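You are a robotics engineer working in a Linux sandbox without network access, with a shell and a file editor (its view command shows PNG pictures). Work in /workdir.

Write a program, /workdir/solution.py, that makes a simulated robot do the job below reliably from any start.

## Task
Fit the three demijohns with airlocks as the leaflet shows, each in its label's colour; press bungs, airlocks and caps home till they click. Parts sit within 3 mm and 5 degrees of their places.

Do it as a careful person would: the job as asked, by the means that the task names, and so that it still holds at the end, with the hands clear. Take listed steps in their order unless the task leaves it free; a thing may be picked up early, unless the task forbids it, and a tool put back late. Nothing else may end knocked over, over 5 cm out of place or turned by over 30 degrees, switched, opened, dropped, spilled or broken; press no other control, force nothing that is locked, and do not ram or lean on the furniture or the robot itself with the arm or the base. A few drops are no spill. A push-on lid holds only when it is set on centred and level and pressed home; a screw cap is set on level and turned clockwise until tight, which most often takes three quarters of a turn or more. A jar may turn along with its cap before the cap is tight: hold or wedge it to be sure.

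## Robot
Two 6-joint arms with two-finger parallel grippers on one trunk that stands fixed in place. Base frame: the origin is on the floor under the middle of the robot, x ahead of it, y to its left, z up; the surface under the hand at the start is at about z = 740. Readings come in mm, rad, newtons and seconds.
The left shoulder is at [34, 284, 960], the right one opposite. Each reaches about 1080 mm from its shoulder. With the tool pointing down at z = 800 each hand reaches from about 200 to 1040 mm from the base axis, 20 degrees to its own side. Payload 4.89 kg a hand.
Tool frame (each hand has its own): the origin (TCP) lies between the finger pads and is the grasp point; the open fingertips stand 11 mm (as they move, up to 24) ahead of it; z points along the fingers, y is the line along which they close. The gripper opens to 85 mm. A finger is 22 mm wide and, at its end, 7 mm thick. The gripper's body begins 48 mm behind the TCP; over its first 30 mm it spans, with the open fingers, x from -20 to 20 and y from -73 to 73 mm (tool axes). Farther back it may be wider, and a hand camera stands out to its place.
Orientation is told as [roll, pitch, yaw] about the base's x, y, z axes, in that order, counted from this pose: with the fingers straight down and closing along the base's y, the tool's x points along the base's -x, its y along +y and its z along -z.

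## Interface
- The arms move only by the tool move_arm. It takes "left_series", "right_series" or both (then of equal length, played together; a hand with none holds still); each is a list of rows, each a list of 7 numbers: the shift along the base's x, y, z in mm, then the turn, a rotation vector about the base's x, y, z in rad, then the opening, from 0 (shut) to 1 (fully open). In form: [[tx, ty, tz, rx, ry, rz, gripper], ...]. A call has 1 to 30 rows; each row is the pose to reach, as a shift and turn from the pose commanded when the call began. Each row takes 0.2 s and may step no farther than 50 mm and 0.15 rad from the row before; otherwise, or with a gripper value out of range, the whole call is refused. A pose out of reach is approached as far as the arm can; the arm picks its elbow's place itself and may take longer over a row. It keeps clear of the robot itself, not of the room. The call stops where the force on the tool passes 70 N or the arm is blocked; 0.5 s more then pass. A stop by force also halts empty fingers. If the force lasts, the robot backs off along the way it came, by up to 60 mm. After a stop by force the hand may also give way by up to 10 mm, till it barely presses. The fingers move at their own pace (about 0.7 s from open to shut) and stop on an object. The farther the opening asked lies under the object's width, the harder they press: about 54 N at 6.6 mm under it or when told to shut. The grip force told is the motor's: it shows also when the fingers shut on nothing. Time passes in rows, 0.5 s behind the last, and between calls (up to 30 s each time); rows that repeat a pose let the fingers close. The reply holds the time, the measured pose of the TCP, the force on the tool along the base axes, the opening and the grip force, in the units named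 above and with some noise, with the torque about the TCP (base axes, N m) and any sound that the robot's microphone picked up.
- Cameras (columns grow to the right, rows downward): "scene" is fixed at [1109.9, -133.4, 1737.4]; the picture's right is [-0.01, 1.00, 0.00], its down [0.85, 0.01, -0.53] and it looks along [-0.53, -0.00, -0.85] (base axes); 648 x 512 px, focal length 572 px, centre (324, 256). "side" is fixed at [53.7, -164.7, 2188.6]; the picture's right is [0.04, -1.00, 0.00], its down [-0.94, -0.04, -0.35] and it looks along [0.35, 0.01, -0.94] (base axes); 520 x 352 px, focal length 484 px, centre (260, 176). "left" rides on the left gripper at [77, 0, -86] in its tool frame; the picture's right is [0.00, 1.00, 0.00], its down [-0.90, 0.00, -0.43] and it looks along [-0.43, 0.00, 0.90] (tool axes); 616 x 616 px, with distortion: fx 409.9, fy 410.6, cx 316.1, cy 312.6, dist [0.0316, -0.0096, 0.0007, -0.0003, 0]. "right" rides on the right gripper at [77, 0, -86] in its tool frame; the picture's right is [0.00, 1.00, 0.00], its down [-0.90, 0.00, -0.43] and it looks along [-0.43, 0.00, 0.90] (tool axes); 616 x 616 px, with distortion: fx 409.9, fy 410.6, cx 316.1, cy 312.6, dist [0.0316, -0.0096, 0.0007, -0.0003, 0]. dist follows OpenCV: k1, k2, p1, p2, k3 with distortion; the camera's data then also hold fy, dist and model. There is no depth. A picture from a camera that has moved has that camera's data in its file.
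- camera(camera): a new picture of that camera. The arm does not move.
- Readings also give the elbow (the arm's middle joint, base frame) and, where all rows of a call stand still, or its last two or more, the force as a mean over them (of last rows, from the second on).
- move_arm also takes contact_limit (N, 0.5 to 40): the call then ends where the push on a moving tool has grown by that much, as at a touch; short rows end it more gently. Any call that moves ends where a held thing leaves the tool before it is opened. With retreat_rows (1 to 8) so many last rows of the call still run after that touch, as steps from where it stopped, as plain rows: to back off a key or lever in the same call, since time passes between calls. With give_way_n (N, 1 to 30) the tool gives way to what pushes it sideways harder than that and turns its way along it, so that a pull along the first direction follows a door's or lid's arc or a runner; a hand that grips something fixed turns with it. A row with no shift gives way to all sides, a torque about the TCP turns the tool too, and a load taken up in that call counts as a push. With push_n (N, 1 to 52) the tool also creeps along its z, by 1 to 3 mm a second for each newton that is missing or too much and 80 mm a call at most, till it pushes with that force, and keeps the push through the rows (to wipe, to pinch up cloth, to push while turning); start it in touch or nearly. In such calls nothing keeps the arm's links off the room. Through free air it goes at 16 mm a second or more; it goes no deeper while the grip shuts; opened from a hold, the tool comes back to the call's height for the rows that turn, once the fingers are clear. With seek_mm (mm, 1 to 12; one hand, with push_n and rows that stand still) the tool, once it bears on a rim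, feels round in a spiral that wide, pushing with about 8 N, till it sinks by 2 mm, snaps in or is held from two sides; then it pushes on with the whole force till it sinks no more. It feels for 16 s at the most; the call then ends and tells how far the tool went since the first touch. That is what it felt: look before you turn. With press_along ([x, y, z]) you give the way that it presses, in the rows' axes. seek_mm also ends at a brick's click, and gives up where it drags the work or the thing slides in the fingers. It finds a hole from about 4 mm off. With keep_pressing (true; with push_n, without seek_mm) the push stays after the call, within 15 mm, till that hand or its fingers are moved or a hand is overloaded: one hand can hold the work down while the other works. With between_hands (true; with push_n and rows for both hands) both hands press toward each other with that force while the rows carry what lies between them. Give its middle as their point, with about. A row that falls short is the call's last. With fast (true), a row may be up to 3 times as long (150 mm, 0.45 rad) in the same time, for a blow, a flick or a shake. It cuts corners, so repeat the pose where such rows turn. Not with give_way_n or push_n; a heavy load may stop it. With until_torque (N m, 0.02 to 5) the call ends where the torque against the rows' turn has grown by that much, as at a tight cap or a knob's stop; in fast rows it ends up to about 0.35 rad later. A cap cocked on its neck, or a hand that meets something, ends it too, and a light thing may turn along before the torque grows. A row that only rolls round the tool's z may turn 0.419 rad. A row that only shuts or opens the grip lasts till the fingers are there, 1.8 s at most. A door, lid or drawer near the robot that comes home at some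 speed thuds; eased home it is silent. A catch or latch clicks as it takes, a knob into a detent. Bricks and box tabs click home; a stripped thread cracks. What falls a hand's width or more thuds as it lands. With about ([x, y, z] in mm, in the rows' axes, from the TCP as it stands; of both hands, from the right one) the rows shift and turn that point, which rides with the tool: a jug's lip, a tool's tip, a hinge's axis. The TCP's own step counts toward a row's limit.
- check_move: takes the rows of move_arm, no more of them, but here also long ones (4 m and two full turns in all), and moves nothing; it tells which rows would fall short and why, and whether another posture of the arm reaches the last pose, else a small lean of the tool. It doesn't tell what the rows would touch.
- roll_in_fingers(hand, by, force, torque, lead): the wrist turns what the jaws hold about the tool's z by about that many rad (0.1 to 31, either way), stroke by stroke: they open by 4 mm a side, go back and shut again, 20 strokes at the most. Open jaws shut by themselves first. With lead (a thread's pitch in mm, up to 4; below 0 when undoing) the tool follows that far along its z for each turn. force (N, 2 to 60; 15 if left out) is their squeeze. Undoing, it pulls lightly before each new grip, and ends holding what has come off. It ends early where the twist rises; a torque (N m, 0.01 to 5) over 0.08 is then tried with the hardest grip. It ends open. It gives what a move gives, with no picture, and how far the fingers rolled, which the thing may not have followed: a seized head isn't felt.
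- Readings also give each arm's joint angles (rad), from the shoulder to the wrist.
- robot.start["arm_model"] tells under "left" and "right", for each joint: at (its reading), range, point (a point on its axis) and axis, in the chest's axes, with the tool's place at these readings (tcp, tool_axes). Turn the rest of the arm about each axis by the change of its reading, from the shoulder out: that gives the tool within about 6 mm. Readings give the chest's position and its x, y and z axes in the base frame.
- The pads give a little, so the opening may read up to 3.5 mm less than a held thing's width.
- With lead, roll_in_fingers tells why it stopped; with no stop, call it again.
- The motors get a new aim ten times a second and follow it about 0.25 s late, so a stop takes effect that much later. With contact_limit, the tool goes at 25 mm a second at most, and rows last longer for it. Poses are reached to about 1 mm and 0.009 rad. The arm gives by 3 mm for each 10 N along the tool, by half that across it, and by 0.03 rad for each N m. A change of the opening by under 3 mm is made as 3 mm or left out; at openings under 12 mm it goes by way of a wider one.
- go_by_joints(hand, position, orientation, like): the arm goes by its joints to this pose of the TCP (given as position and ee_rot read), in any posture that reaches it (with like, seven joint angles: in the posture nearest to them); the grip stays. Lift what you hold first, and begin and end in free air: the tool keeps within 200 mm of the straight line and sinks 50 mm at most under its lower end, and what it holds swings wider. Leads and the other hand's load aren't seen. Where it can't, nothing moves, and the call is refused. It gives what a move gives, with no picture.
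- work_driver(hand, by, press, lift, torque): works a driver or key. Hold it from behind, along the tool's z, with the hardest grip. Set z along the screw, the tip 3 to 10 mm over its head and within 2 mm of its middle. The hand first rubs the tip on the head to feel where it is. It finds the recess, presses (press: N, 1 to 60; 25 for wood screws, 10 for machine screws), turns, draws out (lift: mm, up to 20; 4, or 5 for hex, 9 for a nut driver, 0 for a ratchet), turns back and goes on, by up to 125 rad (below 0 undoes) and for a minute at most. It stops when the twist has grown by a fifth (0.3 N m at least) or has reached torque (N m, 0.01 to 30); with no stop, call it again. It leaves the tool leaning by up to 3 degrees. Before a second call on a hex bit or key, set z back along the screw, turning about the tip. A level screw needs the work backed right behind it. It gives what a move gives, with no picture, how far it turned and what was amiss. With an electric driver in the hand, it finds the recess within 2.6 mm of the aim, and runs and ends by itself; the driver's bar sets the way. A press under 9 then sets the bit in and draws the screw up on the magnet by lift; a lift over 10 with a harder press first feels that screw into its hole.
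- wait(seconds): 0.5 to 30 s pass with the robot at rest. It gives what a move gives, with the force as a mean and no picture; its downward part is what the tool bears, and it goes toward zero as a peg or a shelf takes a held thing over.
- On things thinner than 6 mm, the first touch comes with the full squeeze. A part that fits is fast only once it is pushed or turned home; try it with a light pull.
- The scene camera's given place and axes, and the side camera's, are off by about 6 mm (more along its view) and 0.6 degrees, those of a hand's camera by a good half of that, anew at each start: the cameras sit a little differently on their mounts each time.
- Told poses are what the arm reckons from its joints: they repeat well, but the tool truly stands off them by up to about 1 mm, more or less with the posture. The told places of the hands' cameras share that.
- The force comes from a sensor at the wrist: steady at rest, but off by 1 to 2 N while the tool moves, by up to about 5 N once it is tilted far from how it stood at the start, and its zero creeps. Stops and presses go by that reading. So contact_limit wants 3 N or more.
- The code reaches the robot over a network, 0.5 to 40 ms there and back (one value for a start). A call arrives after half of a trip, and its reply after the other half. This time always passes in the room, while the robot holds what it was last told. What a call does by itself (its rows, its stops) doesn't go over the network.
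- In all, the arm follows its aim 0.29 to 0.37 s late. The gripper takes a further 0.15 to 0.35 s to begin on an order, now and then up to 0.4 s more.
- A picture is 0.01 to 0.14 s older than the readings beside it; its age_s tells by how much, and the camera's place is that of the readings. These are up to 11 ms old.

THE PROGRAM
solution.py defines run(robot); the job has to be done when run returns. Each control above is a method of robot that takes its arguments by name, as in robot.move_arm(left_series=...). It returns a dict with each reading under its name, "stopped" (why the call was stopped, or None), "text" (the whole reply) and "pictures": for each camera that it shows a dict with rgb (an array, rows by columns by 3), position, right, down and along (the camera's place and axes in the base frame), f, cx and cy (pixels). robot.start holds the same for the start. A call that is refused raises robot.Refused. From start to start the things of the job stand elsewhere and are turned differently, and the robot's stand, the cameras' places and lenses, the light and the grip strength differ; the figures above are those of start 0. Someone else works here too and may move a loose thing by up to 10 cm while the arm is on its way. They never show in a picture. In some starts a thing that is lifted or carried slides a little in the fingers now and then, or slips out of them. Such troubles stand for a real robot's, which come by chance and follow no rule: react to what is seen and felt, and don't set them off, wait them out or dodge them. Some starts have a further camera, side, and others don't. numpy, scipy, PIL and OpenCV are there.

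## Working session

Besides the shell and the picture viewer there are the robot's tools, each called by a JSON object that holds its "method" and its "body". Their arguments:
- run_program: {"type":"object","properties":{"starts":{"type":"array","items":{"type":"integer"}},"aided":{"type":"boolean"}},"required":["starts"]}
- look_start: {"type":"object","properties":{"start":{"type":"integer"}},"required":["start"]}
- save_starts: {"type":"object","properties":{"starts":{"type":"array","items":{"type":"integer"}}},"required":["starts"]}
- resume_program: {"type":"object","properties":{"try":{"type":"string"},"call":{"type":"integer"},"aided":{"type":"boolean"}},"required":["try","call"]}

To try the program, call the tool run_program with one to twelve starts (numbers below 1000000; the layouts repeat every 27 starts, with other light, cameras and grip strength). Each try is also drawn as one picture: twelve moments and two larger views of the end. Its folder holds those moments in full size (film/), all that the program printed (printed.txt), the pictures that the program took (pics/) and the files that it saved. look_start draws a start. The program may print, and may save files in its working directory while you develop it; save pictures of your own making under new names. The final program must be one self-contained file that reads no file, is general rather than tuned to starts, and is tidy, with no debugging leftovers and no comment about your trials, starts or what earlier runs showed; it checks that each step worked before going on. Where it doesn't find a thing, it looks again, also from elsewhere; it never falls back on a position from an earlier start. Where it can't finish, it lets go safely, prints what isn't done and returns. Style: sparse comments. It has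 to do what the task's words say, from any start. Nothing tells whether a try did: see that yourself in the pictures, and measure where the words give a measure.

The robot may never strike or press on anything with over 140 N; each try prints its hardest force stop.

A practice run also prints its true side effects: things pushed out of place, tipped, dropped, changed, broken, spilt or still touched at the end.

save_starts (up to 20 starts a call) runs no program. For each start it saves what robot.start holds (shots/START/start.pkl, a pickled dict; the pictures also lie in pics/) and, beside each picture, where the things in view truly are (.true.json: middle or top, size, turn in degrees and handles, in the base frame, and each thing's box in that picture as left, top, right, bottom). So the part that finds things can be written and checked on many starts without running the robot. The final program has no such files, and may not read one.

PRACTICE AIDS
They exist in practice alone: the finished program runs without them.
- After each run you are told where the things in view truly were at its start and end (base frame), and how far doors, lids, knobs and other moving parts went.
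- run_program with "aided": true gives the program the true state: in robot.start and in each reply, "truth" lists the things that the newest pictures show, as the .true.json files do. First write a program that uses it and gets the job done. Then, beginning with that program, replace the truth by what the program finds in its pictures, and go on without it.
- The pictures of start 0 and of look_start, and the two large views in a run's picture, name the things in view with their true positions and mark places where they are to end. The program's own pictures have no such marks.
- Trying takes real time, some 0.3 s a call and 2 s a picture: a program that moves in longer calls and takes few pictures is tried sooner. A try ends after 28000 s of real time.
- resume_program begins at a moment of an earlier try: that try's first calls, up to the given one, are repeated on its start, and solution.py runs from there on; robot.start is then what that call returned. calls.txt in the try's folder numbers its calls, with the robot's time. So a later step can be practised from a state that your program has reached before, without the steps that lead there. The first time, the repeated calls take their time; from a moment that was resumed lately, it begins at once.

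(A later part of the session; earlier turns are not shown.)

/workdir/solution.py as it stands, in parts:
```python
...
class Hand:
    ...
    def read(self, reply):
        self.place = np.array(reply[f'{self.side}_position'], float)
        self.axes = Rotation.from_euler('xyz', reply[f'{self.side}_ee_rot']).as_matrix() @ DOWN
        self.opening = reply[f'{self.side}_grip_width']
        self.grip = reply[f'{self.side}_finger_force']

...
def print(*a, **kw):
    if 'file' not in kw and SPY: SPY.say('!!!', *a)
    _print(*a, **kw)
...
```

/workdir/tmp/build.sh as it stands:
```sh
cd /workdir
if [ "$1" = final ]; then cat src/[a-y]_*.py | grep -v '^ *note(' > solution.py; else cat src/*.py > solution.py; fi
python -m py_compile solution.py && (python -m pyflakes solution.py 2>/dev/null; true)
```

```bash
cd /workdir; cat src/d_scene.py
```

```text
# ---------------------------------------------------------------- what stands where

class Room:
    """A map of the table: where it is bare, and what stands on it besides the things of the job.

    Walls rise at its far and right edges. The leaflet leans back, wooden things are low, and
    whatever else is not seen to be bare counts as tall.
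    """
    STEP = 5.0
    ELBOW_ROOM = 540.0    # no wall is nearer to the robot's side than this

    def __init__(self):
        self.cells = table_grid(np.arange(250, 1450, self.STEP), np.arange(-1100, 850, self.STEP))
        self.bare = np.zeros(self.cells.shape[:2], bool)
        self.vacant = self.bare.copy()    # bare, or hidden by a thing of the job
        self.votes = np.zeros(self.bare.shape + (3,), np.float32)
        self.leaflet = []    # the part of the table that it hides, as a flat solid

    def take_in(self, picture, stand, parts, screens):
        clear = picture.clear_of(screens)
        covered = picture.silhouette([s for part in parts for s in part.solids()], 8)
        votes = [mask & ~covered for mask in (clear, picture.masks['wood'], picture.masks['white'])]
        layers = np.dstack([picture.table, *votes]) & clear[..., None]
        pixels, near = picture.project(self.cells), norm(self.cells - picture.eye) < 780
        seen = sample(layers.astype(np.float32), pixels) * near[..., None]
        self.bare |= seen[..., 0] > 0.5
        if stand:
            self.bare |= stand.hull().distance(self.cells) < 20
        self.vacant |= self.bare | near & (sample((covered & clear).astype(np.float32), pixels) > 0.5)
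        self.votes += seen[..., 1:]
        self.outline()

    def outline(self):
        rows, columns = (np.flatnonzero(counts >= share * counts.max())
                         for counts, share in ((self.bare.sum(1), 0.2), (self.bare.sum(0), 0.4)))
        self.far = self.cells[rows[-1], 0, 0] - 10
        self.right = min(self.cells[0, columns[0], 1] + 5, -self.ELBOW_ROOM)
        on_table = np.zeros_like(self.bare)
        on_table[rows[0]:rows[-1], columns[0]:columns[-1]] = True
        taken = on_table & ~morph(self.vacant, cv2.MORPH_CLOSE, 2)
        wood, white = (self.votes[..., i] > 0.45 * self.votes[..., 0] for i in (1, 2))
        wood, white = wood & on_table & ~self.bare, white & taken
        wood = morph(morph(wood, cv2.MORPH_CLOSE, 2), cv2.MORPH_OPEN, 2)
        labels, count = ndimage.label(morph(morph(white, cv2.MORPH_CLOSE, 5), cv2.MORPH_OPEN, 4))
        leaflet = np.maximum.accumulate(labels == 1 + np.argmax(np.bincount(labels.ravel(), minlength=2)[1:]))
        self.leaflet_front = self.cells[leaflet, 0].min(initial=self.far)
        if count:
            middle, size, angle = cv2.minAreaRect(self.cells[leaflet, :2].astype(np.float32))
            self.leaflet = [Box(np.append(middle, TABLE), turn(Z * np.radians(angle)), np.append(size, 0) / 2 + 2)]
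        tall = morph(taken & ~wood & ~leaflet, cv2.MORPH_OPEN, 4)
        self.fields = np.dstack([cv2.distanceTransform((~mask).astype(np.uint8), cv2.DIST_L2, 5).clip(0, 1e3) - 0.5
                                 for mask in (wood, leaflet, tall, taken | wood | ~on_table)]) * self.STEP

    def lookup(self, points):
        index = np.clip(np.rint((points[..., :2] - self.cells[0, 0, :2]) / self.STEP).astype(int),
                        0, np.array(self.bare.shape) - 1)
        return self.fields[index[..., 0], index[..., 1]]

    def gap(self, points):
        x, y, height = points[..., 0], points[..., 1], points[..., 2] - TABLE
        over_leaflet = np.maximum((height - 10 - 1.3 * (x - self.leaflet_front)) / 1.64, height - 250)
        things = np.maximum(self.lookup(points)[..., :3], np.stack([height - 32, over_leaflet, height - 170], -1))
        things = np.maximum(things.min(-1), self.cells[0, 0, 0] - x)
        return np.minimum(things, np.minimum(self.far - x, y - self.right))


class Way(NamedTuple):
    """A straight-sided approach, from a safe hover down to a goal."""
    hand: Hand
    axes: np.ndarray
    places: list
    opening: float
    held: Part
    then: str = ''    # what a grasp is good for: to 'fit' the part, or to 'stand' or 'lay' it on the table


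def turned_onto(source, target, steps=24):
    """Tool axes that point a direction of the tool frame along the target, all round it."""
    def frame(axis, side):
        side = unit(side - axis * (side @ axis))
        return np.stack([axis, side, np.cross(axis, side)], 1)
    level = np.cross(Z, target) if abs(target[2]) < 0.9 else Y
    spins = turn(np.outer(np.arange(steps) * 2 * np.pi / steps, target))
    return spins @ frame(target, level) @ frame(source, Y if abs(source[1]) < 0.9 else X).T


def leaning(angle):
    """The axis of a part in the tool frame; at 0 its top points to the wrist."""
    return np.array([-np.sin(angle), 0.0, -np.cos(angle)])


def pad_reach(width, direction, opening):
    """How far the pads stand out from the TCP in a direction of the tool frame, as they close on that width."""
    tip = fingertip(width)
    return (11 * abs(direction[0]) + (opening / 2 + 7) * abs(direction[1])
            + max(tip * direction[2], (tip - 38) * direction[2]))


def bites(shape, centres, axis):
    """How far within the pads' outline each mm of a part's widest stretch lies, for centres in the tool frame."""
    wide = np.concatenate([np.arange(low + 0.5, high) for outer, _, low, high in shape.tubes if outer > shape.radius - 1])
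    x, _, z = centres.T[..., None] + np.outer(axis, wide - shape.length / 2)[:, None]
    return np.minimum(11 - abs(x), 18 - abs(z - fingertip(2 * shape.radius) + 18))


def best_hold(part, axis, opening, floors):
    """The part between the pads, in the tool frame, or None.

    floors are (direction, distance): the pads may not reach farther that way from its middle.
    """
    shape = part.shape
    tip = fingertip(2 * shape.radius)
    centres = table_grid(np.arange(-20.0, 21), tip + np.arange(-24, 30, 0.5)).reshape(-1, 3)[:, [0, 2, 1]] * [1, 0, 1]
    for direction, distance in floors:
        centres = centres[pad_reach(2 * shape.radius, direction, opening) - centres @ direction <= distance]
    if not len(centres):
        return None
    depths = bites(shape, centres, axis)
    best = np.argmax(np.clip(depths / 7, 0, 1).sum(1) - 0.04 * abs(centres[:, 0]) - 0.03 * abs(centres[:, 2] - tip + 10))
    return replace(part, centre=centres[best], axis=axis) if depths[best].max() > 3.4 else None


def side_holds(part, floor, opening, steps):
    """(tool axes, part in the tool frame) of grasps across a part.

    floor gives, for the part's axis in the tool frame, the limit to the pads where it is set down.
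    """
    known = {}
    for lean in np.arange(steps) * 2 * np.pi / steps:
        axis = leaning(lean)
        for axes in turned_onto(axis, part.axis, steps):
            key = (lean, *np.round(axes[2], 2))
            if axes[2, 2] < STEEP and key not in known:
                known[key] = best_hold(part, axis, opening, [(-axes[2], part.centre[2] - TABLE - 1.5), floor(axis)])
            if known.get(key):
                yield axes, known[key]


def end_holds(part, opening, steps):
    """(tool axes, part in the tool frame) of grasps by the ends, for a part that has rolled against something."""
    tip = fingertip(part.shape.length)
    for axis, offset in itertools.product((Y, -Y), (0, -6, 6)):
        for axes in turned_onto(axis, part.axis, steps):
            down = -axes[2]
            if axes[2, 2] < STEEP:
                spare = part.centre[2] - TABLE - 1.5 + offset * down[0] - pad_reach(part.shape.length, down, opening)
                depth = min(tip + spare / down[2], 12)
                if depth > 3.4:
                    yield axes, replace(part, centre=np.array([offset, 0, tip - depth]), axis=axis)


def skew(held):
    """How far a part is turned in the fingers from the way it is best fitted."""
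    return angle_between(held.axis, leaning(np.radians(75) if held.kind == 'airlock' else 0))


def fit_for_seat(held):
    """Whether a part lies in the fingers so that it can be fitted."""
    shape = held.shape
    reach = pad_reach(held.width, -held.axis, 0) + held.centre @ held.axis + shape.length / 2
    return reach < shape.depth + 4 and skew(held) < 0.6


class Scene:
    """Keeps track of all things, and finds collision-free ways among them."""
    WIDE, CLOSE = 18.0, 3.0    # least clearance when travelling and when creeping
    WARY = 100.0               # the stand is loose, so travel keeps this much farther from its sides

    def __init__(self, hands):
        self.hands = hands
        self.room = Room()
        self.stand = None
        self.loose = []
        self.strays = set()  # names of parts that have fallen or were not as expected
        self.shunned = []    # ways that have ended in a setback

    def wanted(self):
        fitted = self.stand.fitted if self.stand else ()
        kinds = {c: [k for k in STEPS if k != 'float' and (c, k) not in fitted] for c in COLOURS}
        return {**kinds, 'white': ['float']}

    def take_in(self, picture, load=None):
        screens = (self.stand.solids() if self.stand else []) + (load.solids() if load else [])
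        wanted = self.wanted()
        self.loose = [part for part in self.loose if part.kind in wanted[part.colour]]
        leaflet = self.room.leaflet if self.strays else []
        found = picture.parts[:] = find_parts(picture, screens + leaflet, wanted, self.loose, self.strays)
        kept = []
        for old in self.loose:
            rivals = [new for new in found if new.overlaps(old) or old.overlaps(new)]
            others = [s for part in self.loose + found if norm(part.centre - old.centre) > 30 for s in part.solids()]
            share = colour_share(picture, old, screens + others)
            if share is not None and share < 0.15 or any(new.score > old.score - 0.08 for new in rivals):
                continue
            kept.append(old)
            found = [new for new in found if new not in rivals]
        self.loose = kept + found
        if picture.eye[2] > TABLE + 200 and picture.table.mean() > 0.05:
            self.room.take_in(picture, self.stand, found, screens)

    def gap(self, points, ignore=None, wary=False):
        """Distance of points from everything but the table top and the robot."""
        result = self.room.gap(points)
        if self.stand:
            distance = self.stand.hull(self.WARY * wary).distance(points)
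            near = distance < 70
            if near.any() and not wary:
                distance[near] = np.min([s.distance(points[near]) for s in self.stand.solids()], axis=0)
            result = np.minimum(result, distance)
        low = points[..., 2] < TABLE + 110
        if low.any():
            cloud, distance = points[low], result[low]
            bounds = Box((cloud.max(0) + cloud.min(0)) / 2, np.eye(3), np.ptp(cloud, axis=0) / 2)
            for part in self.loose:
                if part is not ignore and bounds.distance(part.centre) < 110:
                    for solid in part.solids()[:3]:
                        distance = np.minimum(distance, solid.distance(cloud))
            result[low] = distance
        return result

    def clearance(self, hand, places, axes, opening, held=None, ignore=None, wary=False, tips=True):
        """The least gap round the arm and what it holds, for each pose; below 0 out of reach."""
        axes = np.broadcast_to(axes, (len(places), 3, 3))
        posture, ok = hand.arm.inverse(places, axes)
        result = np.full(len(places), -1e3)
        if not ok.any():
            return result
        places, axes, balls, radii = hand.arm.forward(posture[ok])
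        fingertips, body = gripper_points(round(opening), 22.0 if wary else 10.0)
        cloud = [body] + [fingertips] * tips + [s.corners()[::2] for s in (held.solids() if held else [])]
        points = np.concatenate([balls, places[:, None] + np.concatenate(cloud) @ np.swapaxes(axes, 1, 2)], 1)
        over_table = points[..., 2] - TABLE
        if not wary:
            over_table[:, len(radii) + len(body):] = np.inf
        gaps = np.minimum(self.gap(points, ignore, wary), over_table)
        gaps[:, :len(radii)] -= radii
        result[ok] = np.minimum(gaps.min(1), self.apart(hand, posture[ok]) - self.WIDE)
        return result

    def other(self, hand):
        return self.hands[1 - self.hands.index(hand)]

    def apart(self, hand, postures):
        """The gap to the other arm where that is parked, for each posture."""
        def balls(arm, posture):
            place, frame, centres, radii = arm.forward(posture)
            gripper = (place - 55 * frame[..., 2])[..., None, :]
            return np.concatenate([centres[..., ::2, :], gripper], -2), np.append(radii[::2] + 10, 110)
        ours, radii = balls(hand.arm, postures)
        theirs, _ = balls(self.other(hand).arm, self.other(hand).parked)
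        return (norm(ours[:, :, None] - theirs) - radii[:, None] - radii).min((1, 2))

    def route(self, hand, place, axes, opening):
        """Poses that take the hand to a pose through free air."""
        def between(a, b, step, spin):
            for count in itertools.count(max(1, int(abs(b - a).max() / spin))):
                places, frames = hand.arm.forward(np.linspace(a, b, count + 1))[:2]
                if (norm(np.diff(places, axis=0)).max() < step
                        and norm(turn_between(frames[:-1], frames[1:])).max() < spin):
                    return places[1:], frames[1:]

        def clearance(places, frames):
            return self.clearance(hand, places, frames, opening, hand.held, wary=True)

        start, goal = hand.posture, hand.arm.inverse(place, axes)[0]
        places, frames = hand.arm.forward(np.linspace(start, goal, 3))[:2]
        vias = [(p + Z * rise - back * unit((p - hand.arm.base) * [1, 1, 0]), f) for p, f in zip(places, frames)
                for rise in (0, 60, 130, 220) for back in (0, 110, 240) if rise or back]
        places, frames = (np.array(column) for column in zip(*vias))
        free = clearance(places, frames) > self.WIDE
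        nodes = np.vstack([start, goal, hand.arm.inverse(places[free], frames[free])[0]])
        spots = hand.arm.forward(nodes)[0]
        costs = 4 + norm(spots[:, None] - spots) / 45 + abs(nodes[:, None] - nodes).max(-1) / 0.24
        at_start = clearance(hand.place[None], hand.axes[None])[0]
        checked = set()
        while True:
            length, before = dijkstra(costs, indices=0, return_predecessors=True)
            if not np.isfinite(length[1]):
                raise Setback(f'no free way for the {hand.side} hand')
            chain = [1]
            while chain[0]:
                chain.insert(0, before[chain[0]])
            for a, b in zip(chain, chain[1:]):
                least = self.WIDE - 3 if a else np.clip(at_start - 2, 0, self.WIDE - 3)
                if (a, b) not in checked and clearance(*between(nodes[a], nodes[b], 25, 0.13)).min() < least:
                    costs[a, b] = np.inf
                    break
                checked.add((a, b))
            else:
                poses = []
                for a, b in zip(chain, chain[1:]):
                    poses += zip(*between(nodes[a], nodes[b], 44, 0.13))
                    poses += poses[-1:]
                return poses

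    def side_exits(self, hand, place):
        """Directions along the row, for a place behind the stand from which the arm may not reach up."""
        depth, row = self.stand.axes.T[:2]
        if place[2] > TABLE + 110 or (place - self.stand.centre) @ depth < Stand.BOARD[0]:
            return []
        row = row * np.sign((hand.arm.base - place) @ row)
        return [unit(row + 0.5 * Z), unit(row + 0.15 * Z), unit(row + 0.3 * Z - 0.25 * depth)]

    def way_down(self, hand, place, axes, opening, held, rise, run, ignore=None, tips=True):
        """A way to a place: it ends with a drop by rise, after a straight run of about that length or more."""
        knee = place + Z * rise
        drop = np.linspace(place, knee, 4)
        if self.clearance(hand, drop, axes, opening, ignore=ignore, tips=tips).min() < self.CLOSE:
            return None
        back = -axes[:, 2]
        for direction in [back] + [unit(back + Z), Z] * bool(back[2] < 0.99) + self.side_exits(hand, place):
            lengths = np.arange(10.0, 480 - 140 * direction[2], 10)
            places = knee + np.outer(lengths, direction)
            safe = np.flatnonzero(self.clearance(hand, places, axes, opening, held, wary=True) > self.WIDE)
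            if len(safe):
                end = safe[np.argmin(abs(lengths[safe] - run))]
                if self.clearance(hand, places[:end + 1], axes, opening, held, ignore).min() > self.CLOSE:
                    return Way(hand, axes, [places[end], knee, place], opening, held)
        return None

    def ranked(self, hand, places, frames, opening, ignore=None, tips=True, least=CLOSE):
        """The cost of each pose that is free, with its index."""
        gaps = np.concatenate([self.clearance(hand, places[i:i + 100], frames[i:i + 100], opening,
                                              ignore=ignore, tips=tips) for i in range(0, len(places), 100)])
        postures = hand.arm.inverse(places, frames)[0]
        costs = (0.2 * np.maximum(18 - gaps, 0) ** 2 + 20 * np.maximum(0.6 - postures[:, 2], 0) + 6 * abs(postures[:, 4])
                 + 2 * norm(postures - hand.posture) + 3 * (norm(turn_between(hand.axes, frames)) > 0.1))
        failures = np.zeros(len(places))
        for way in self.shunned:
            near = (way.hand is hand) * (norm(places - way.places[-1]) < 40)
            failures += near * (norm(turn_between(way.axes, frames)) < 0.4)
            costs += 6 * near
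        costs += 24 * failures
        return sorted((costs[i], i) for i in np.flatnonzero((gaps > least) & (failures < 2)))

    def way_to_seat(self, hand, held, seat, opening, carrying=True):
        frames = turned_onto(held.axis, Z)
        places = seat.centre - frames @ held.centre
        row = self.stand.axes[:, 1]
        options = [(cost - 4 * frames[i, :, 1] @ row, i)
                   for cost, i in self.ranked(hand, places, frames, opening, tips=False)]
        for _, i in sorted(options)[:12]:
            way = self.way_down(hand, places[i], frames[i], opening, held if carrying else None,
                                seat.shape.poised, 50, tips=False)
            if way:
                return way._replace(held=held)
        return None

    def way_to_press(self, seat, first):
        """With the fingertips on top of a part, or with their lower corners if the tool must lean."""
        for lean, hand in itertools.product(np.radians([0, 15, -15, 30, -30]), (first, self.other(first))):
            axis = leaning(lean)
            touch = np.array([11 * np.sign(lean), 0, fingertip(PRESSING)])
            way = self.way_to_seat(hand, replace(seat, centre=touch - axis * seat.shape.length / 2, axis=axis),
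                                   seat, PRESSING, carrying=False)
            if way:
                return way
        return None

    def open_spots(self, hands, origin, ignore):
        """Free places on the table that all these hands reach, best first."""
        spots = self.room.cells[::5, ::5].reshape(-1, 3)
        space = np.minimum(self.gap(spots + Z * 10, ignore), self.room.lookup(spots)[:, 3])
        away = np.array([norm((spots - hand.arm.base)[:, :2]) for hand in hands])
        merit = (np.minimum(space, 95) + 0.4 * np.minimum(self.stand.hull().distance(spots), 160)
                 - 0.03 * norm(spots - origin) - 0.1 * abs(away - 580).max(0))
        usable = (space > 55) & (away.min(0) > 400) & (away.max(0) < 850) & (spots[:, 1] > self.room.right + 230)
        while usable.any():
            spot = spots[usable][np.argmax(merit[usable])]
            usable &= norm(spots - spot) > 70
            yield spot

    def way_to_table(self, hand, held, flat, fitter, origin, ignore=None):
        """A way to set a part down, upright or flat, where the fitting hand can take it."""
        opening = held.width + 12
        for spot in itertools.islice(self.open_spots({hand, fitter}, origin, ignore), 8):
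            outward = bearing(spot - fitter.arm.base)
            goals = [heading(outward + a) for a in np.radians([0, 45, -45, 90, -90])] if flat else [Z]
            frames = np.concatenate([turned_onto(held.axis, axis) for axis in goals])
            frames = frames[(frames[:, 2, 2] < -0.45) & (abs(frames[:, 2, 1]) < 0.3)]
            if not len(frames):
                return None
            places = replace(held, axis=goals[0]).resting_at(spot).centre - frames @ held.centre
            options = [(cost + 40 * abs(frames[i, 2, 1]), i) for cost, i in self.ranked(hand, places, frames, opening, ignore)]
            for _, i in sorted(options)[:4]:
                way = self.way_down(hand, places[i], frames[i], opening, held, 30, 50, ignore)
                if way:
                    return way
        return None

    def fitter(self, seat):
        """The hand that reaches a seat best."""
        return min(self.hands, key=lambda hand: norm((seat.centre - hand.arm.base)[:2]))

    def grasps(self, part, floor, thorough):
        """Free grasps of a part, cheapest first, as (hand, place, axes, opening, held); by its ends if floor is None."""
        options = []
        steps, plays, least = (72, (9,), self.CLOSE) if thorough else (24, (14, 9), 7)
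        for play in plays:
            opening = (2 * part.shape.radius if floor else part.shape.length) + play
            holds = list(side_holds(part, floor, opening, steps) if floor else end_holds(part, opening, steps))
            if holds:
                frames, helds = (np.array(column) for column in zip(*holds))
                places = np.array([part.centre - axes @ held.centre for axes, held in holds])
                extra = 30 * np.arccos(np.minimum(-frames[:, 2, 2], 1)) + 30 * abs(frames[:, 2, 1]) + 14 - play
                extra += [60 * min(skew(held), 0.6) * (part.kind == 'airlock')
                          + 8 * max(6 - bites(part.shape, held.centre[None], held.axis).max(), 0) for held in helds]
                options += [(cost + extra[i], (hand, places[i], frames[i], opening, helds[i])) for hand in self.hands
                            for cost, i in self.ranked(hand, places, frames, opening, part, least=least)]
        return [grasp for _, grasp in sorted(options, key=lambda option: option[0])]

    def first_grasp(self, part, floor, onward, thorough):
        """The best way to take a part such that onward(hand, held) finds a way to go on with it."""
        goes_on, tried = {}, Counter()
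        for hand, place, axes, opening, held in self.grasps(part, floor, thorough):
            key = (hand, *np.round(held.axis, 2))
            if key not in goes_on:
                goes_on[key] = onward(hand, held)
            if goes_on[key] and tried[key] < 8:
                tried[key] += 1
                way = self.way_down(hand, place, axes, opening, held, 35, 70, part)
                if way or sum(tried.values()) > 60:
                    return way
        return None

    def stays_free(self, part):
        """Whether a part can still be taken with ease once all stacks have their full height."""
        later = copy(self)
        later.stand = self.stand.with_parts(itertools.product(COLOURS, STEPS))
        later.loose = [part]
        floor = part.shape.depth - part.shape.length / 2
        return bool(later.first_grasp(part, lambda axis: (-axis, floor), lambda hand, held: True, False))

    def way_to_grasp(self, part, seat, to_fit=True):
        """A grasp from which the part can be fitted, else one from which it can be put in a better place."""
        shape = part.shape

        def to_seat(hand, held):
            return fit_for_seat(held) and self.way_to_seat(hand, held, seat, held.width + 10)

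        def to_table(flat):
            return lambda hand, held: self.way_to_table(hand, held, flat, self.fitter(seat), part.centre, part)

        aims = []
        if to_fit and not part.upset:
            aims += [('fit', lambda axis: (-axis, shape.depth - shape.length / 2), to_seat)]
        if part.kind != 'airlock' and part.axis[2] > -0.7:    # what stands on its head is laid flat first
            aims += [('stand', lambda axis: (-axis, shape.length / 2 - 1.5), to_table(False))]
        if part.kind == 'airlock' or part.upset:
            aims += [('lay', lambda axis: (unit(Z - axis * axis[2]), shape.radius - 1.5), to_table(True))]
        if part.lying:
            aims += [('lay', None, to_table(True))]
        tries = list(itertools.product((False, True), aims))
        if self.gap(part.centre[None], part)[0] > 55:
            tries.sort(key=lambda entry: aims.index(entry[1]))
        for thorough, (then, floor, onward) in tries:
            way = self.first_grasp(part, floor, onward, thorough)
            if way:
                return way._replace(then=then)
        return None
```

```bash
cd /workdir; sed -n 1,320p src/e_job.py
```

```text
# ---------------------------------------------------------------- the job

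class Job:
    TRIES = 9

    def __init__(self, robot):
        self.hands = [Hand(robot, side) for side in ('right', 'left')]
        self.scene = Scene(self.hands)
        self.busy = self.hands[0]  # the hand at work; the other one is parked
        self.album = []           # pictures for the calibration; None once that is done
        self.last_place = {}      # where each part was last seen or held
        self.confirmed = False    # whether a search has just found the stand where it was thought to be
        self.latest = None        # the picture of the last look
        self.last_way = None
        self.done = set()

    # ------------------------------------------------------------ getting about

    def park(self, hand):
        outward = np.sign(hand.arm.base[1])
        for angle in outward * np.array([0.45, 0.3, 0.15, 0, -0.15, -0.3, -0.45]):
            place, axes = hand.arm.base + 380 * heading(angle) + Z * 200, turn(Z * angle) @ DOWN
            if self.scene.clearance(hand, place[None], axes, WIDEST, wary=True)[0] > 2 * Scene.WIDE:
                if norm(place - hand.place) > 10:
                    hand.play(self.scene.route(hand, place, axes, hand.asked))
                break
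        hand.parked = hand.posture

    def travel(self, hand, place, axes, opening):
        if hand is not self.busy:
            self.park(self.scene.other(hand))
            self.busy = hand
        poses = self.scene.route(hand, place, axes, hand.asked if hand.held else opening)
        if not hand.held:
            hand.asked = min(opening, WIDEST)
            poses = [(hand.place, hand.axes)] * 4 * int(hand.opening > opening + 8) + poses
        hand.play(poses)

    def back_off(self, hand):
        """From among things up into free air."""
        scene, lengths = self.scene, np.arange(0.0, 450, 10)
        inward = unit((hand.arm.base - hand.place) * [1, 1, 0])
        best = (-np.inf, None)
        directions = [Z, -hand.axes[:, 2], unit(Z - hand.axes[:, 2]), unit(Z + 0.3 * inward), unit(Z + inward)]
        for direction in directions + (scene.side_exits(hand, hand.place) if scene.stand else []):
            places = hand.place + np.outer(lengths, direction)
            safe = scene.clearance(hand, places, hand.axes, hand.opening, hand.held, wary=True) > Scene.WIDE
            if safe[0]:
                return
            if safe.any():
                end = np.argmax(safe) + 1
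                merit = np.minimum(scene.clearance(hand, places[1:end], hand.axes, hand.opening), 10)
                merit = merit.min() + 0.3 * merit.mean() + 2 * direction[2]
                best = max(best, (merit, places[end - 1]), key=lambda option: option[0])
        hand.creep([hand.place + Z * 80 if best[1] is None else best[1]], limit=25)

    def arrive(self, plan):
        """Goes to the hover of the way that plan gives, and looks, till the way stands as planned."""
        looked = None
        for _ in range(6):
            way = self.last_way = plan()
            hand = way.hand
            if (hand is looked and norm(way.places[0] - hand.place) < 25
                    and norm(turn_between(hand.axes, way.axes)) < 0.15):
                if not hand.held:
                    hand.asked = way.opening
                hand.glide(way.places[:1], way.axes, step=10)
                return way
            self.travel(hand, way.places[0], way.axes, way.opening)
            looked = hand if self.look(hand) else None
        raise Setback('things keep changing')

    def withdraw(self, way):
        hand = way.hand
        hand.play(hand.straight([np.append(hand.place[:2], way.places[1][2])], step=12))
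        hand.glide([way.places[0]], way.axes, step=25)

    # ------------------------------------------------------------ looking

    def digest(self, picture):
        """Takes in what a picture shows; tells whether the stand is where it was."""
        scene, hand = self.scene, picture.hand
        if hand.held and not hand.held.endwise:
            self.check_hold(picture)
        load = hand.held and hand.held.carried_to(picture.tool_place, picture.tool_axes)
        if scene.stand:
            fit = track_stand(picture, scene.stand, scene.stand.centre, load.solids() if load else [],
                              5.0 if self.album is None else 14.0)
            note('stand', picture, fit)
            if fit.count > 80 and fit.support < 0.5:
                if not self.confirmed or fit.support < 0.3:
                    return False
            elif fit.count > 250:
                scene.stand = fit.thing
        scene.take_in(picture, load)
        return True

    def look(self, hand):
        """Tells whether the hand has stayed in place; it leaves it to find a stand that has moved."""
        picture = self.latest = hand.picture()
        if self.album is not None:
            self.album.append(picture.afresh())
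        stayed = self.digest(picture)
        if not stayed:
            self.locate_stand(hand)
        return stayed

    def views(self, hands, spots, screens):
        """High poses within reach, each with the spots that it shows."""
        grid = table_grid(np.arange(400, 901, 100), np.arange(-650, 451, 100)).reshape(-1, 3) + Z * 350
        places, frames = (np.array(column) for column in zip(*itertools.product(grid, turned_onto(-Z, Z, 8))))
        views = []
        for hand in hands:
            sample_picture = hand.first_picture
            usable = np.pad(sample_picture.clear_of([])[20:-20, 20:-20], 20)
            usable = morph(usable, cv2.MORPH_ERODE, 12).astype(np.float32)
            within = hand.arm.inverse(places, frames)[1]
            for place, axes in zip(places[within], frames[within]):
                eye = place + axes @ hand.mount[0]
                alike = sample_picture.tool_place + (spots - place) @ axes @ sample_picture.tool_axes.T
                shown = (sample(usable, sample_picture.project(alike)[None])[0] > 0.5) & (norm(spots - eye) < 620)
                views.append((hand, place, axes, shown & ~hidden(spots, eye, screens)))
        return views

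    def go_to_view(self, views, weights):
        """Moves to the view that shows the most weight, and takes it off the list; gives it, or None."""
        def merit(view):
            hand, place, axes, shown = view
            effort = norm(place - hand.place) / 4000 + norm(turn_between(hand.axes, axes)) / 20
            return weights[shown].sum() * (1 - effort - 0.25 * (hand is not self.busy))
        views.sort(key=merit)
        while views and weights[views[-1][3]].sum() >= 1:
            hand, place, axes, _ = view = views.pop()
            if self.scene.clearance(hand, place[None], axes, WIDEST, hand.held, wary=True)[0] > Scene.WIDE:
                self.travel(hand, place, axes, WIDEST)
                return view
        return None

    def stand_in(self, pictures):
        rough, old = find_stand(pictures), self.scene.stand
        if rough is None or old and rough.colours != old.colours:
            return None
        rough = rough.with_parts(old.fitted if old else ())
        fits = [track_stand(picture, rough, rough.centre, reach=14) for picture in pictures]
        fit = max(fits, key=lambda f: f.support * f.count)
        note('found', pictures[0], fit)
        return fit.thing if fit.support > 0.4 and fit.count > 200 else None

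    def locate_stand(self, hand=None):
        old = self.scene.stand
        middle, span = (old.centre, 260) if old else (np.array([700.0, 0, TABLE]), 500)
        spots = middle + Z * 30 + table_grid([-130, -55, 20], np.linspace(-span, span, 13)).reshape(-1, 3) * [1, 1, 0]
        views = [view for view in self.views([hand] if hand else self.hands, spots, []) if view[1][0] < middle[0] - 60]
        weights = np.ones(len(spots))
        for _ in range(6):
            view = self.go_to_view(views, weights)
            if view is None:
                break
            picture = view[0].picture()
            stand = self.stand_in([picture])
            if stand:
                self.confirmed = bool(old) and norm(stand.centre - old.centre) < 4
                self.scene.stand = stand
                self.digest(picture)
                return
            weights[view[3]] *= 0.6
        raise Setback('the stand is not to be seen')

    def search(self, found, near=None):
        """Looks over the table, view by view, till found() or till nothing is left to see."""
        scene = self.scene
        spots = scene.room.cells[::6, ::6].reshape(-1, 3) + Z * 12
        spots = spots[scene.stand.hull().distance(spots) > 12]
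        views = self.views([self.busy] if self.busy.held else self.hands, spots, [scene.stand.hull(6)])
        unseen = np.ones(len(spots))
        focus = 1 if near is None else 0.2 + 3 * np.exp(-(norm((spots - near)[:, :2]) / 130) ** 2)
        for count in range(24):
            bare = morph(scene.room.bare, cv2.MORPH_DILATE, 12)
            index = np.rint((spots[:, :2] - scene.room.cells[0, 0, :2]) / Room.STEP).astype(int)
            weights = unseen * focus * bare[index[:, 0], index[:, 1]]
            if found(max(weights[view[3]].sum() for view in views)):
                return True
            view = self.go_to_view(views, weights)
            if view is None:
                return False
            if self.look(view[0]):
                unseen[view[3]] *= 0.04
        return found(0)

    def calibrate_camera(self, hand):
        """Views one part from all round, which shows how the camera truly sits on its mount."""
        scene = self.scene
        marks = sorted((part for part in scene.loose if not part.lying and part.score > 0.85),
                       key=lambda part: abs(norm((part.centre - hand.arm.base)[:2]) - 560)
                       - min(scene.stand.hull().distance(part.centre), part.centre[1] - scene.room.right - 100, 220))
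        for mark, angle in itertools.product(marks[:1], (-2.1, -0.7, 0.7, 2.1)):
            axes = turn(Z * (bearing(mark.centre - hand.arm.base) + angle)) @ DOWN
            places = mark.centre + np.outer(np.arange(110, 330, 20), Z)
            free = scene.clearance(hand, places, axes, WIDEST, wary=True) > Scene.WIDE
            if free.any():
                self.travel(hand, places[np.argmax(free)], axes, WIDEST)
                self.look(hand)
        sightings = [(picture, part) for picture in self.album if picture.hand is hand
                     for part in picture.parts if part.score > 0.85 and not part.lying]
        hand.correction, miss = calibrate(sightings)
        note('calibrated', hand, len(sightings), miss)

    def survey(self):
        scene = self.scene
        pictures = [hand.first_picture for hand in self.hands]
        scene.stand = self.stand_in(pictures)
        for picture in pictures:
            scene.take_in(picture)
        self.album += [picture.afresh() for picture in pictures]
        for hand in self.hands:
            self.park(hand)
        if not scene.stand:
            self.locate_stand()
        self.search(lambda gain: gain < 12 or gain < 40 and not self.missing())
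        for hand in sorted(self.hands, key=lambda hand: hand is not self.busy):
            self.calibrate_camera(hand)
        scene.room = Room()
        for picture in self.album:
            self.digest(picture.afresh())
        self.album = None

    def candidates(self, seat):
        return sorted((part for part in self.scene.loose if str(part) == str(seat)), key=lambda part: -part.score)

    def missing(self, least=SURE):
        stand = self.scene.stand
        seats = [str(stand.seat(kind, colour)) for kind in STEPS for colour in COLOURS
                 if (colour, kind) not in stand.fitted]
        return Counter(seats) - Counter(str(part) for part in self.scene.loose if part.score >= least)

    def seek(self, name):
        """Searches for a part till it is seen for certain, or at least doubtfully after some views."""
        self.scene.strays.add(name)
        views = itertools.count()
        self.search(lambda gain: name not in self.missing(SURE if next(views) < 6 else 0), self.last_place.get(name))

    # ------------------------------------------------------------ taking and laying down

    def check_hold(self, picture):
        """Measures how the part lies in the fingers."""
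        hand = picture.hand
        place, axes = picture.tool_place, picture.tool_axes
        pivot = place + axes[:, 2] * (fingertip(hand.opening) - 8)
        load, closing = hand.held.carried_to(place, axes), axes[:, 1]
        across = np.cross(closing, load.axis) * (4 if load.kind == 'airlock' else 0.3)
        shifts = [twist(load.axis * 5), twist(across), twist(closing * 0.6)]
        slid = fit_edges(picture, load, pivot, shifts)
        turned = fit_edges(picture, load, pivot, shifts + [twist(spin=closing * 0.1)])
        fit = turned if turned.support > slid.support + 0.05 else slid
        note('hold', picture, fit)
        if fit.support > 0.35:
            hand.held = fit.thing.seen_from(place, axes)

    def between_fingers(self, hand, part):
        """Looks at a part from close by and takes it off the list; gives it as it is seen."""
        scene, picture = self.scene, hand.picture()
        others = scene.stand.solids()
        fit = refine_resting(picture, part, others)
        if fit.support < 0.6 and not part.propped:
            loose_fit = refine_resting(picture, replace(part, propped=True), others)
            fit = loose_fit if loose_fit.support > max(0.6, fit.support + 0.15) else fit
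        share = colour_share(picture, fit.thing, others)
        note('at grasp', picture, fit, share)
        scene.loose.remove(part)
        if fit.support < 0.45 or share is not None and share < 0.25:
            scene.strays.add(str(part))
            scene.take_in(picture)
            raise Setback(f'the {part} is not between the fingers')
        seen = right_way_round(picture, fit.thing, others)
        if angle_between(seen.axis, part.axis) > 0.35:
            scene.strays.add(str(part))
            scene.loose.append(replace(seen, score=max(seen.score, SURE)))
            raise Setback(f'the {part} is turned otherwise than it seemed')
        return seen

    def take(self, part, seat, to_fit=True):
        """Picks a part up; gives the way by which it did."""
        scene = self.scene

        def plan():
            nonlocal part
            near = [p for p in self.candidates(seat) if norm(p.centre - part.centre) < 130]
            if not near:
                raise Setback(f'the {seat} is not where it was')
            part = min(near, key=lambda p: norm(p.centre - part.centre))
            self.last_place[str(part)] = part.centre
            way = scene.way_to_grasp(part, seat, to_fit)
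            if not way:
                raise Blocked(part)
            return way

        way = self.arrive(plan)
        hand = way.hand
        note('grasp', way, part)
        if hand.creep(way.places[1:]):
            raise Setback(f'something is in the way of the {part}')
        seen = self.between_fingers(hand, part)
        shift = (seen.centre - way.axes @ way.held.centre - hand.place) * [1, 1, seen.propped]
        if norm(shift) > 1.5:
            hand.creep([hand.place + shift], step=3)
        held = seen.seen_from(hand.place, hand.axes)
        axis = way.held.axis if way.held.endwise else unit(held.axis * [1, 0, 1])
        hand.held = replace(held, centre=held.centre * [1, 0, 1], axis=axis, propped=False)
        hand.open_to(way.held.width - part.shape.squeeze)
        if hand.opening > way.held.width + 4:
            hand.held = None
            hand.open_to(way.opening)
            scene.strays.add(str(part))
            raise Setback(f'what the fingers meet is too wide for the {part}')
        scene.strays.discard(str(part))
        self.withdraw(way)
        return way
```

```bash
cd /workdir; sed -n 320,610p src/e_job.py
```

```text
    def lay_down(self, hand, seat, flat):
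        def plan():
            for goal in (flat, True):
                way = self.scene.way_to_table(hand, hand.held, goal, self.scene.fitter(seat), hand.place)
                if way:
                    return way
            raise Setback(f'no place to lay the {seat} down')

        way = self.arrive(plan)
        note('lay', way)
        if hand.creep([way.places[1], way.places[2] + Z * 6]):
            raise Setback('something is in the way on the table')
        hand.creep([way.places[2] - Z * 2], step=2, limit=4)
        self.scene.loose.append(replace(hand.load, score=SURE))
        hand.held = None
        hand.open_to(way.opening)
        self.withdraw(way)
        self.look(hand)

    def shift(self, part):
        """Moves a part to an open spot."""
        seat = self.scene.stand.seat(part.kind, COLOURS[1] if part.kind == 'float' else part.colour)
        way = self.take(part, seat, to_fit=False)
        self.lay_down(way.hand, seat, way.then == 'lay')

    def clear_the_back(self):
        """Brings forward the parts that the growing stacks would put out of reach."""
        scene, staying = self.scene, []

        def pending():
            return [part for part in scene.loose if part.kind != 'collar' and scene.stand.hull().distance(part.centre) < 200
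                    and all(norm(part.centre - centre) > 10 for centre in staying)]

        def step():
            if self.busy.held:
                return self.let_go()
            part = pending()[0]
            if not scene.stays_free(part):
                note('back', part)
                with suppress(Blocked):
                    return self.shift(part)
            staying.append(part.centre)

        self.persist(step, lambda: not pending() and not self.busy.held)

    def make_room(self, part):
        """Moves the nearest neighbour of a part away, or forgets the part so that it is looked for afresh."""
        for other in sorted(self.scene.loose, key=lambda p: norm(p.centre - part.centre)):
            if 1 < norm(other.centre - part.centre) < 120:
                with suppress(Blocked):
                    return self.shift(other)
        self.scene.loose = [other for other in self.scene.loose if not other.overlaps(part)]
        raise Setback(f'there is no free grasp of the {part}')

    def let_go(self):
        """Sets down what is held; tells whether the hand is empty."""
        hand = self.busy
        return self.persist(lambda: self.lay_down(hand, hand.load, hand.held.kind == 'airlock'), lambda: not hand.held)

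    # ------------------------------------------------------------ fitting

    def aim(self, hand, kind, colour):
        """Looks at the held part and its seat; gives the tool's pose with the part home."""
        picture = hand.picture()
        self.check_hold(picture)
        load = hand.held.carried_to(picture.tool_place, picture.tool_axes)
        stand = replace(self.scene.stand, focus=colour)
        motions = [twist(X * 5), twist(Y * 5)] + [twist(Z * 2.5)] * (kind == 'airlock')
        fit = fit_edges(picture, stand, stand.centre, motions, load.solids())
        note('mouth', picture, fit)
        if fit.support < (0.25 if self.confirmed else 0.4):
            raise Astray(f'the {colour} demijohn is not where it was')
        tilt = np.cross(load.axis, Z)
        axes = turn(tilt * (norm(tilt) > 0.025)) @ picture.tool_axes
        return fit.thing.seat(kind, colour).centre - axes @ hand.held.centre, axes

    def insert(self, hand, kind, colour):
        scene, shape = self.scene, KINDS[kind]
        opening = 2 * shape.radius + 10

        def plan():
            way = fit_for_seat(hand.held) and scene.way_to_seat(hand, hand.held, scene.stand.seat(kind, colour), opening)
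            if not way:
                raise Awkward()
            return way

        way = self.arrive(plan)
        note('seat', way)
        if hand.creep(way.places[1:2]):
            raise Setback(f'something is in the way over the {colour} demijohn')
        for attempt in range(4):
            if self.engage(hand, kind, colour, attempt):
                break
        else:
            raise Setback(f'the {hand.held} does not go in')
        scene.stand = scene.stand.with_parts([(colour, kind)])
        self.confirmed = False
        if hand.clicked:
            self.done.add((colour, kind))
        hand.held = None
        hand.open_to(opening)
        self.withdraw(way)
        if not shape.push and is_seated(hand.picture(), scene.stand, kind, colour):
            self.done.add((colour, kind))

    def engage(self, hand, kind, colour, attempt):
        """Lowers the held part onto its seat and pushes it; lifts it again unless it has gone in."""
        shape = KINDS[kind]
        home, axes = self.aim(hand, kind, colour)
        if norm((home - hand.place)[:2]) > 3 or norm(turn_between(hand.axes, axes)) > 0.06:
            hand.settle(home + Z * shape.poised, axes)
            home, axes = self.aim(hand, kind, colour)
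        hand.settle(home + Z * (shape.poised - 3), axes)
        note('aimed', hand, home)
        hand.clicked = False
        touched = hand.creep([home - Z * 5], axes, step=2.5, limit=4)
        proud = hand.place[2] - home[2]
        note('descended', hand, touched, proud, shape.travel)
        if not touched and not hand.clicked:
            raise Astray(f'the {hand.held} finds no seat')
        if shape.push and not hand.clicked and proud < shape.travel + 4:
            if attempt or proud > shape.entered:
                hand.push_down(shape.push, seek_mm=4)
            else:
                hand.push_down(shape.push)
            proud = hand.place[2] - home[2]
            note('pushed', hand, proud)
        if hand.clicked or proud < shape.proud:
            return True
        hand.glide([home + Z * shape.poised], axes, step=5)
        return False

    def hover_over(self, kind, colour):
        def plan():
            way = self.scene.way_to_press(self.scene.stand.seat(kind, colour), self.busy)
            if not way:
                raise Setback(f'no way to the {colour} {kind}')
            return way

        return self.arrive(plan)

    def stands_straight(self, colour):
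        """Looks whether a finished stack has its cap over the middle of its demijohn."""
        try:
            self.hover_over('cap', colour)
        except MISHAPS as setback:
            self.recover(setback)
            return False
        stand = self.scene.stand
        stacks = [solid for c, kind in stand.fitted for solid in stand.seat(kind, c).solids()]
        bare = track_stand(self.latest, replace(stand, fitted=frozenset()), stand.centre, stacks, 2.0)
        seat = bare.thing.seat('cap', colour)
        fit = fit_edges(self.latest, seat, seat.centre, [twist(X * 6), twist(Y * 6)])
        note('straight', self.latest, fit, bare, seat)
        return fit.support > 0.4 and norm(fit.thing.centre - seat.centre) < 2

    def confirm(self, kind, colour):
        """Looks whether a part is on its seat, and presses it home with the fingertips if it is to click."""
        scene = self.scene
        way = self.hover_over(kind, colour)
        hand, seat = way.hand, scene.stand.seat(kind, colour)
        if seat.shape.push:
            hand.clicked = False
            if hand.creep(way.places[1:2]):
                raise Setback(f'something is in the way over the {colour} demijohn')
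            there = hand.creep([way.places[2] - Z * 4], step=3, limit=4)
            note('touched', hand, there, hand.place[2] - way.places[2][2])
            if there:
                hand.push_down(52)
            home = hand.clicked or there and hand.place[2] - way.places[2][2] < 2.5
            note('pressed', hand, hand.place[2] - way.places[2][2])
        else:
            there = home = is_seated(hand.picture(), scene.stand, kind, colour)
        if home:
            self.done.add((colour, kind))
        elif not there:
            scene.stand = scene.stand.without(kind, colour)
        if seat.shape.push:
            self.withdraw(way)
        if not home:
            raise Setback(f'the {seat} is not home')

    def fetch(self, kind, colour):
        """Gets the part for a seat into a hand, by way of the table where one grasp won't do."""
        scene = self.scene
        seat = scene.stand.seat(kind, colour)
        if all(part.score < SURE for part in self.candidates(seat)):
            self.seek(str(seat))
        parts = self.candidates(seat)
        if not parts:    # it may have fallen onto its seat
            scene.stand = scene.stand.with_parts([(colour, kind)])
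            raise Setback(f'the {seat} is not on the table')
        part = min(parts, key=lambda p: (-min(p.score, SURE), norm(p.centre - seat.centre)))
        try:
            way = self.take(part, seat)
        except Blocked as blocked:
            return self.make_room(*blocked.args)
        if way.then != 'fit':
            self.lay_down(way.hand, seat, way.then == 'lay')

    def advance(self, kind, colour):
        """Takes the next step towards having this part fitted."""
        seat = self.scene.stand.seat(kind, colour)
        hand = self.busy
        if hand.held and str(hand.held) != str(seat):
            self.let_go()
        elif hand.held:
            try:
                self.insert(hand, kind, colour)
            except Awkward:
                self.lay_down(hand, seat, kind == 'airlock')
        elif (colour, kind) in self.scene.stand.fitted:
            self.confirm(kind, colour)
        else:
            self.fetch(kind, colour)

    def recover(self, setback):
        print(f'Trying again: {setback}')
        hand, scene = self.busy, self.scene
        fallen = None if hand.grips() or not hand.held else hand.load
        if fallen:
            self.last_place[str(fallen)] = fallen.centre
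            scene.strays.add(str(fallen))
            hand.held = None
        elif self.last_way:
            scene.shunned.append(self.last_way)
        self.last_way = None
        with suppress(*MISHAPS):
            self.back_off(hand)
            if isinstance(setback, Astray):
                self.locate_stand(hand)
            else:
                self.look(hand)
            if fallen:
                self.seek(str(fallen))

    def persist(self, step, finished):
        """Repeats a step till the work is finished; tells whether it is."""
        setbacks = 0
        for _ in range(4 * self.TRIES):
            if finished() or setbacks == self.TRIES:
                break
            try:
                step()
            except MISHAPS as setback:
                setbacks += 1
                self.recover(setback)
        return finished()

    def complete(self, kind, colour):
        note('step', kind, colour)
        self.scene.shunned.clear()
        self.done.discard((colour, kind))
        return self.persist(lambda: self.advance(kind, colour), lambda: (colour, kind) in self.done)

    def work(self):
        if not self.persist(self.survey, lambda: self.album is None):
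            return
        colours = self.scene.stand.colours
        for kind in STEPS:
            if kind in ('collar', 'airlock'):
                self.clear_the_back()
            colours = [colour for colour in colours if self.complete(kind, colour)]
        for _ in range(2):
            leaning_stacks = [colour for colour in colours if not self.stands_straight(colour)]
            colours = [colour for colour in leaning_stacks if self.complete('cap', colour)]

    def finish(self):
        hand = self.busy
        if not self.let_go():
            with suppress(Setback):
                hand.creep([np.append(hand.place[:2], TABLE)], limit=4)
            with suppress(Setback):
                hand.held = None
                hand.open_to(WIDEST)
        for hand in self.hands:
            with suppress(Setback):
                self.back_off(hand)
                self.park(hand)
        left = [f'{colour} {kind}' for kind in STEPS for colour in COLOURS if (colour, kind) not in self.done]
        print('Not done: ' + ', '.join(left) if left else 'All three demijohns are fitted.')


def run(robot):
    job = Job(robot)
    job.work()
    job.finish()
```

```bash
cd /workdir; grep -h "calibrated" runs/02[0-2]_start*/log.txt 2>/dev/null | sed 's/.*(\(.*\))/\1/' | tr '\n' ';' | cut -c1-1500; echo; bash tmp/build.sh final; awk 'length>120{print FILENAME": "FNR": "length}' solution.py; grep -n "#" solution.py | grep -v "# ----" | wc -l; wc -l solution.py; python - <<'E'
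import ast,re
src=open('/workdir/solution.py').read()
t=ast.parse(src)
names=[n.name for n in ast.walk(t) if isinstance(n,(ast.FunctionDef,ast.ClassDef))]
for n in set(names):
    if len(re.findall(r'\b'+n+r'\b',src))<2: print('unused def',n)
for n in ast.walk(t):
    if isinstance(n,(ast.Import,ast.ImportFrom)):
        for a in n.names:
            nm=a.asname or a.name
            if len(re.findall(r'\b'+nm+r'\b',src))<2: print('unused import',nm)
    if isinstance(n,ast.FunctionDef):
        st={x.id for x in ast.walk(n) if isinstance(x,ast.Name) and isinstance(x.ctx,ast.Store)}|{a.arg for a in n.args.args}
        ld={x.id for x in ast.walk(n) if isinstance(x,ast.Name) and isinstance(x.ctx,ast.Load)}
        u=st-ld-{'_','self'}
        if u: print(n.name,u)
at={x.attr for x in ast.walk(t) if isinstance(x,ast.Attribute) and isinstance(x.ctx,ast.Store)}-{x.attr for x in ast.walk(t) if isinstance(x,ast.Attribute) and isinstance(x.ctx,ast.Load)}
print('attrs',at)
E
```

```text
35, 0.106296887588897;20, 0.1917662032197427;37, 0.10711785948082309;18, 0.03896534944615837;24, 0.03855317518232937;14, 0.06846910401768014;31, 0.08725548418527751;17, 0.1660001631116188;33, 0.07425253148986144;32, 0.15332160583031396;41, 0.08568467230946908;19, 0.1474286074030715;50, 0.14531484294244024;9, 0.000889047104067231;17, 0.08019689704693178;22, 0.05698780714374152;43, 0.13014677832350685;20, 0.06808559395813063;31, 0.08787262788214889;17, 0.04101966977941629;31, 0.10072132014951762;20, 0.06392144691722024;38, 0.1123121197666137;18, 0.18953575545131685;30, 0.130471779924477;23, 0.10597009015860692;39, 0.12789543707931728;19, 0.10925623757630376;33, 0.12932452556913177;10, 0.04869493622412335;34, 0.15165014469258153;21, 0.0726596822977541;38, 0.12247958723048669;19, 0.09021258710393454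;34, 0.131562008258868;31, 0.14426752321907088;34, 0.10196875839574204;30, 0.13927341933556647;43, 0.12995937884927855;16, 0.07205381619874629;31, 0.1370526820603004;17, 0.08740916789648168;30, 0.08288215135061705;20, 0.09927506994787905;31, 0.1181516986136728;22, 0.07160880371890244;43, 0.135486234572042;19, 0.08787658958497957;32, 0.13529769228068744;10, 0.01902386716230353;19, 0.12635513260090647;42, 0.11374379408862012;40, 0.16423122548468427;14, 0.08858325802415834;34, 0.09671024848722709;26, 0.13885125421415978;

solution.py: 733: 124
solution.py: 765: 124
solution.py: 782: 121
solution.py: 803: 128
solution.py: 1122: 122
solution.py: 1140: 121
solution.py: 1347: 121
solution.py: 1405: 127
solution.py: 1417: 121
solution.py: 1825: 124
solution.py: 1874: 121
39
2071 solution.py
unused def __str__
search {'count'}
calibrate_camera {'miss'}
attrs set()
```

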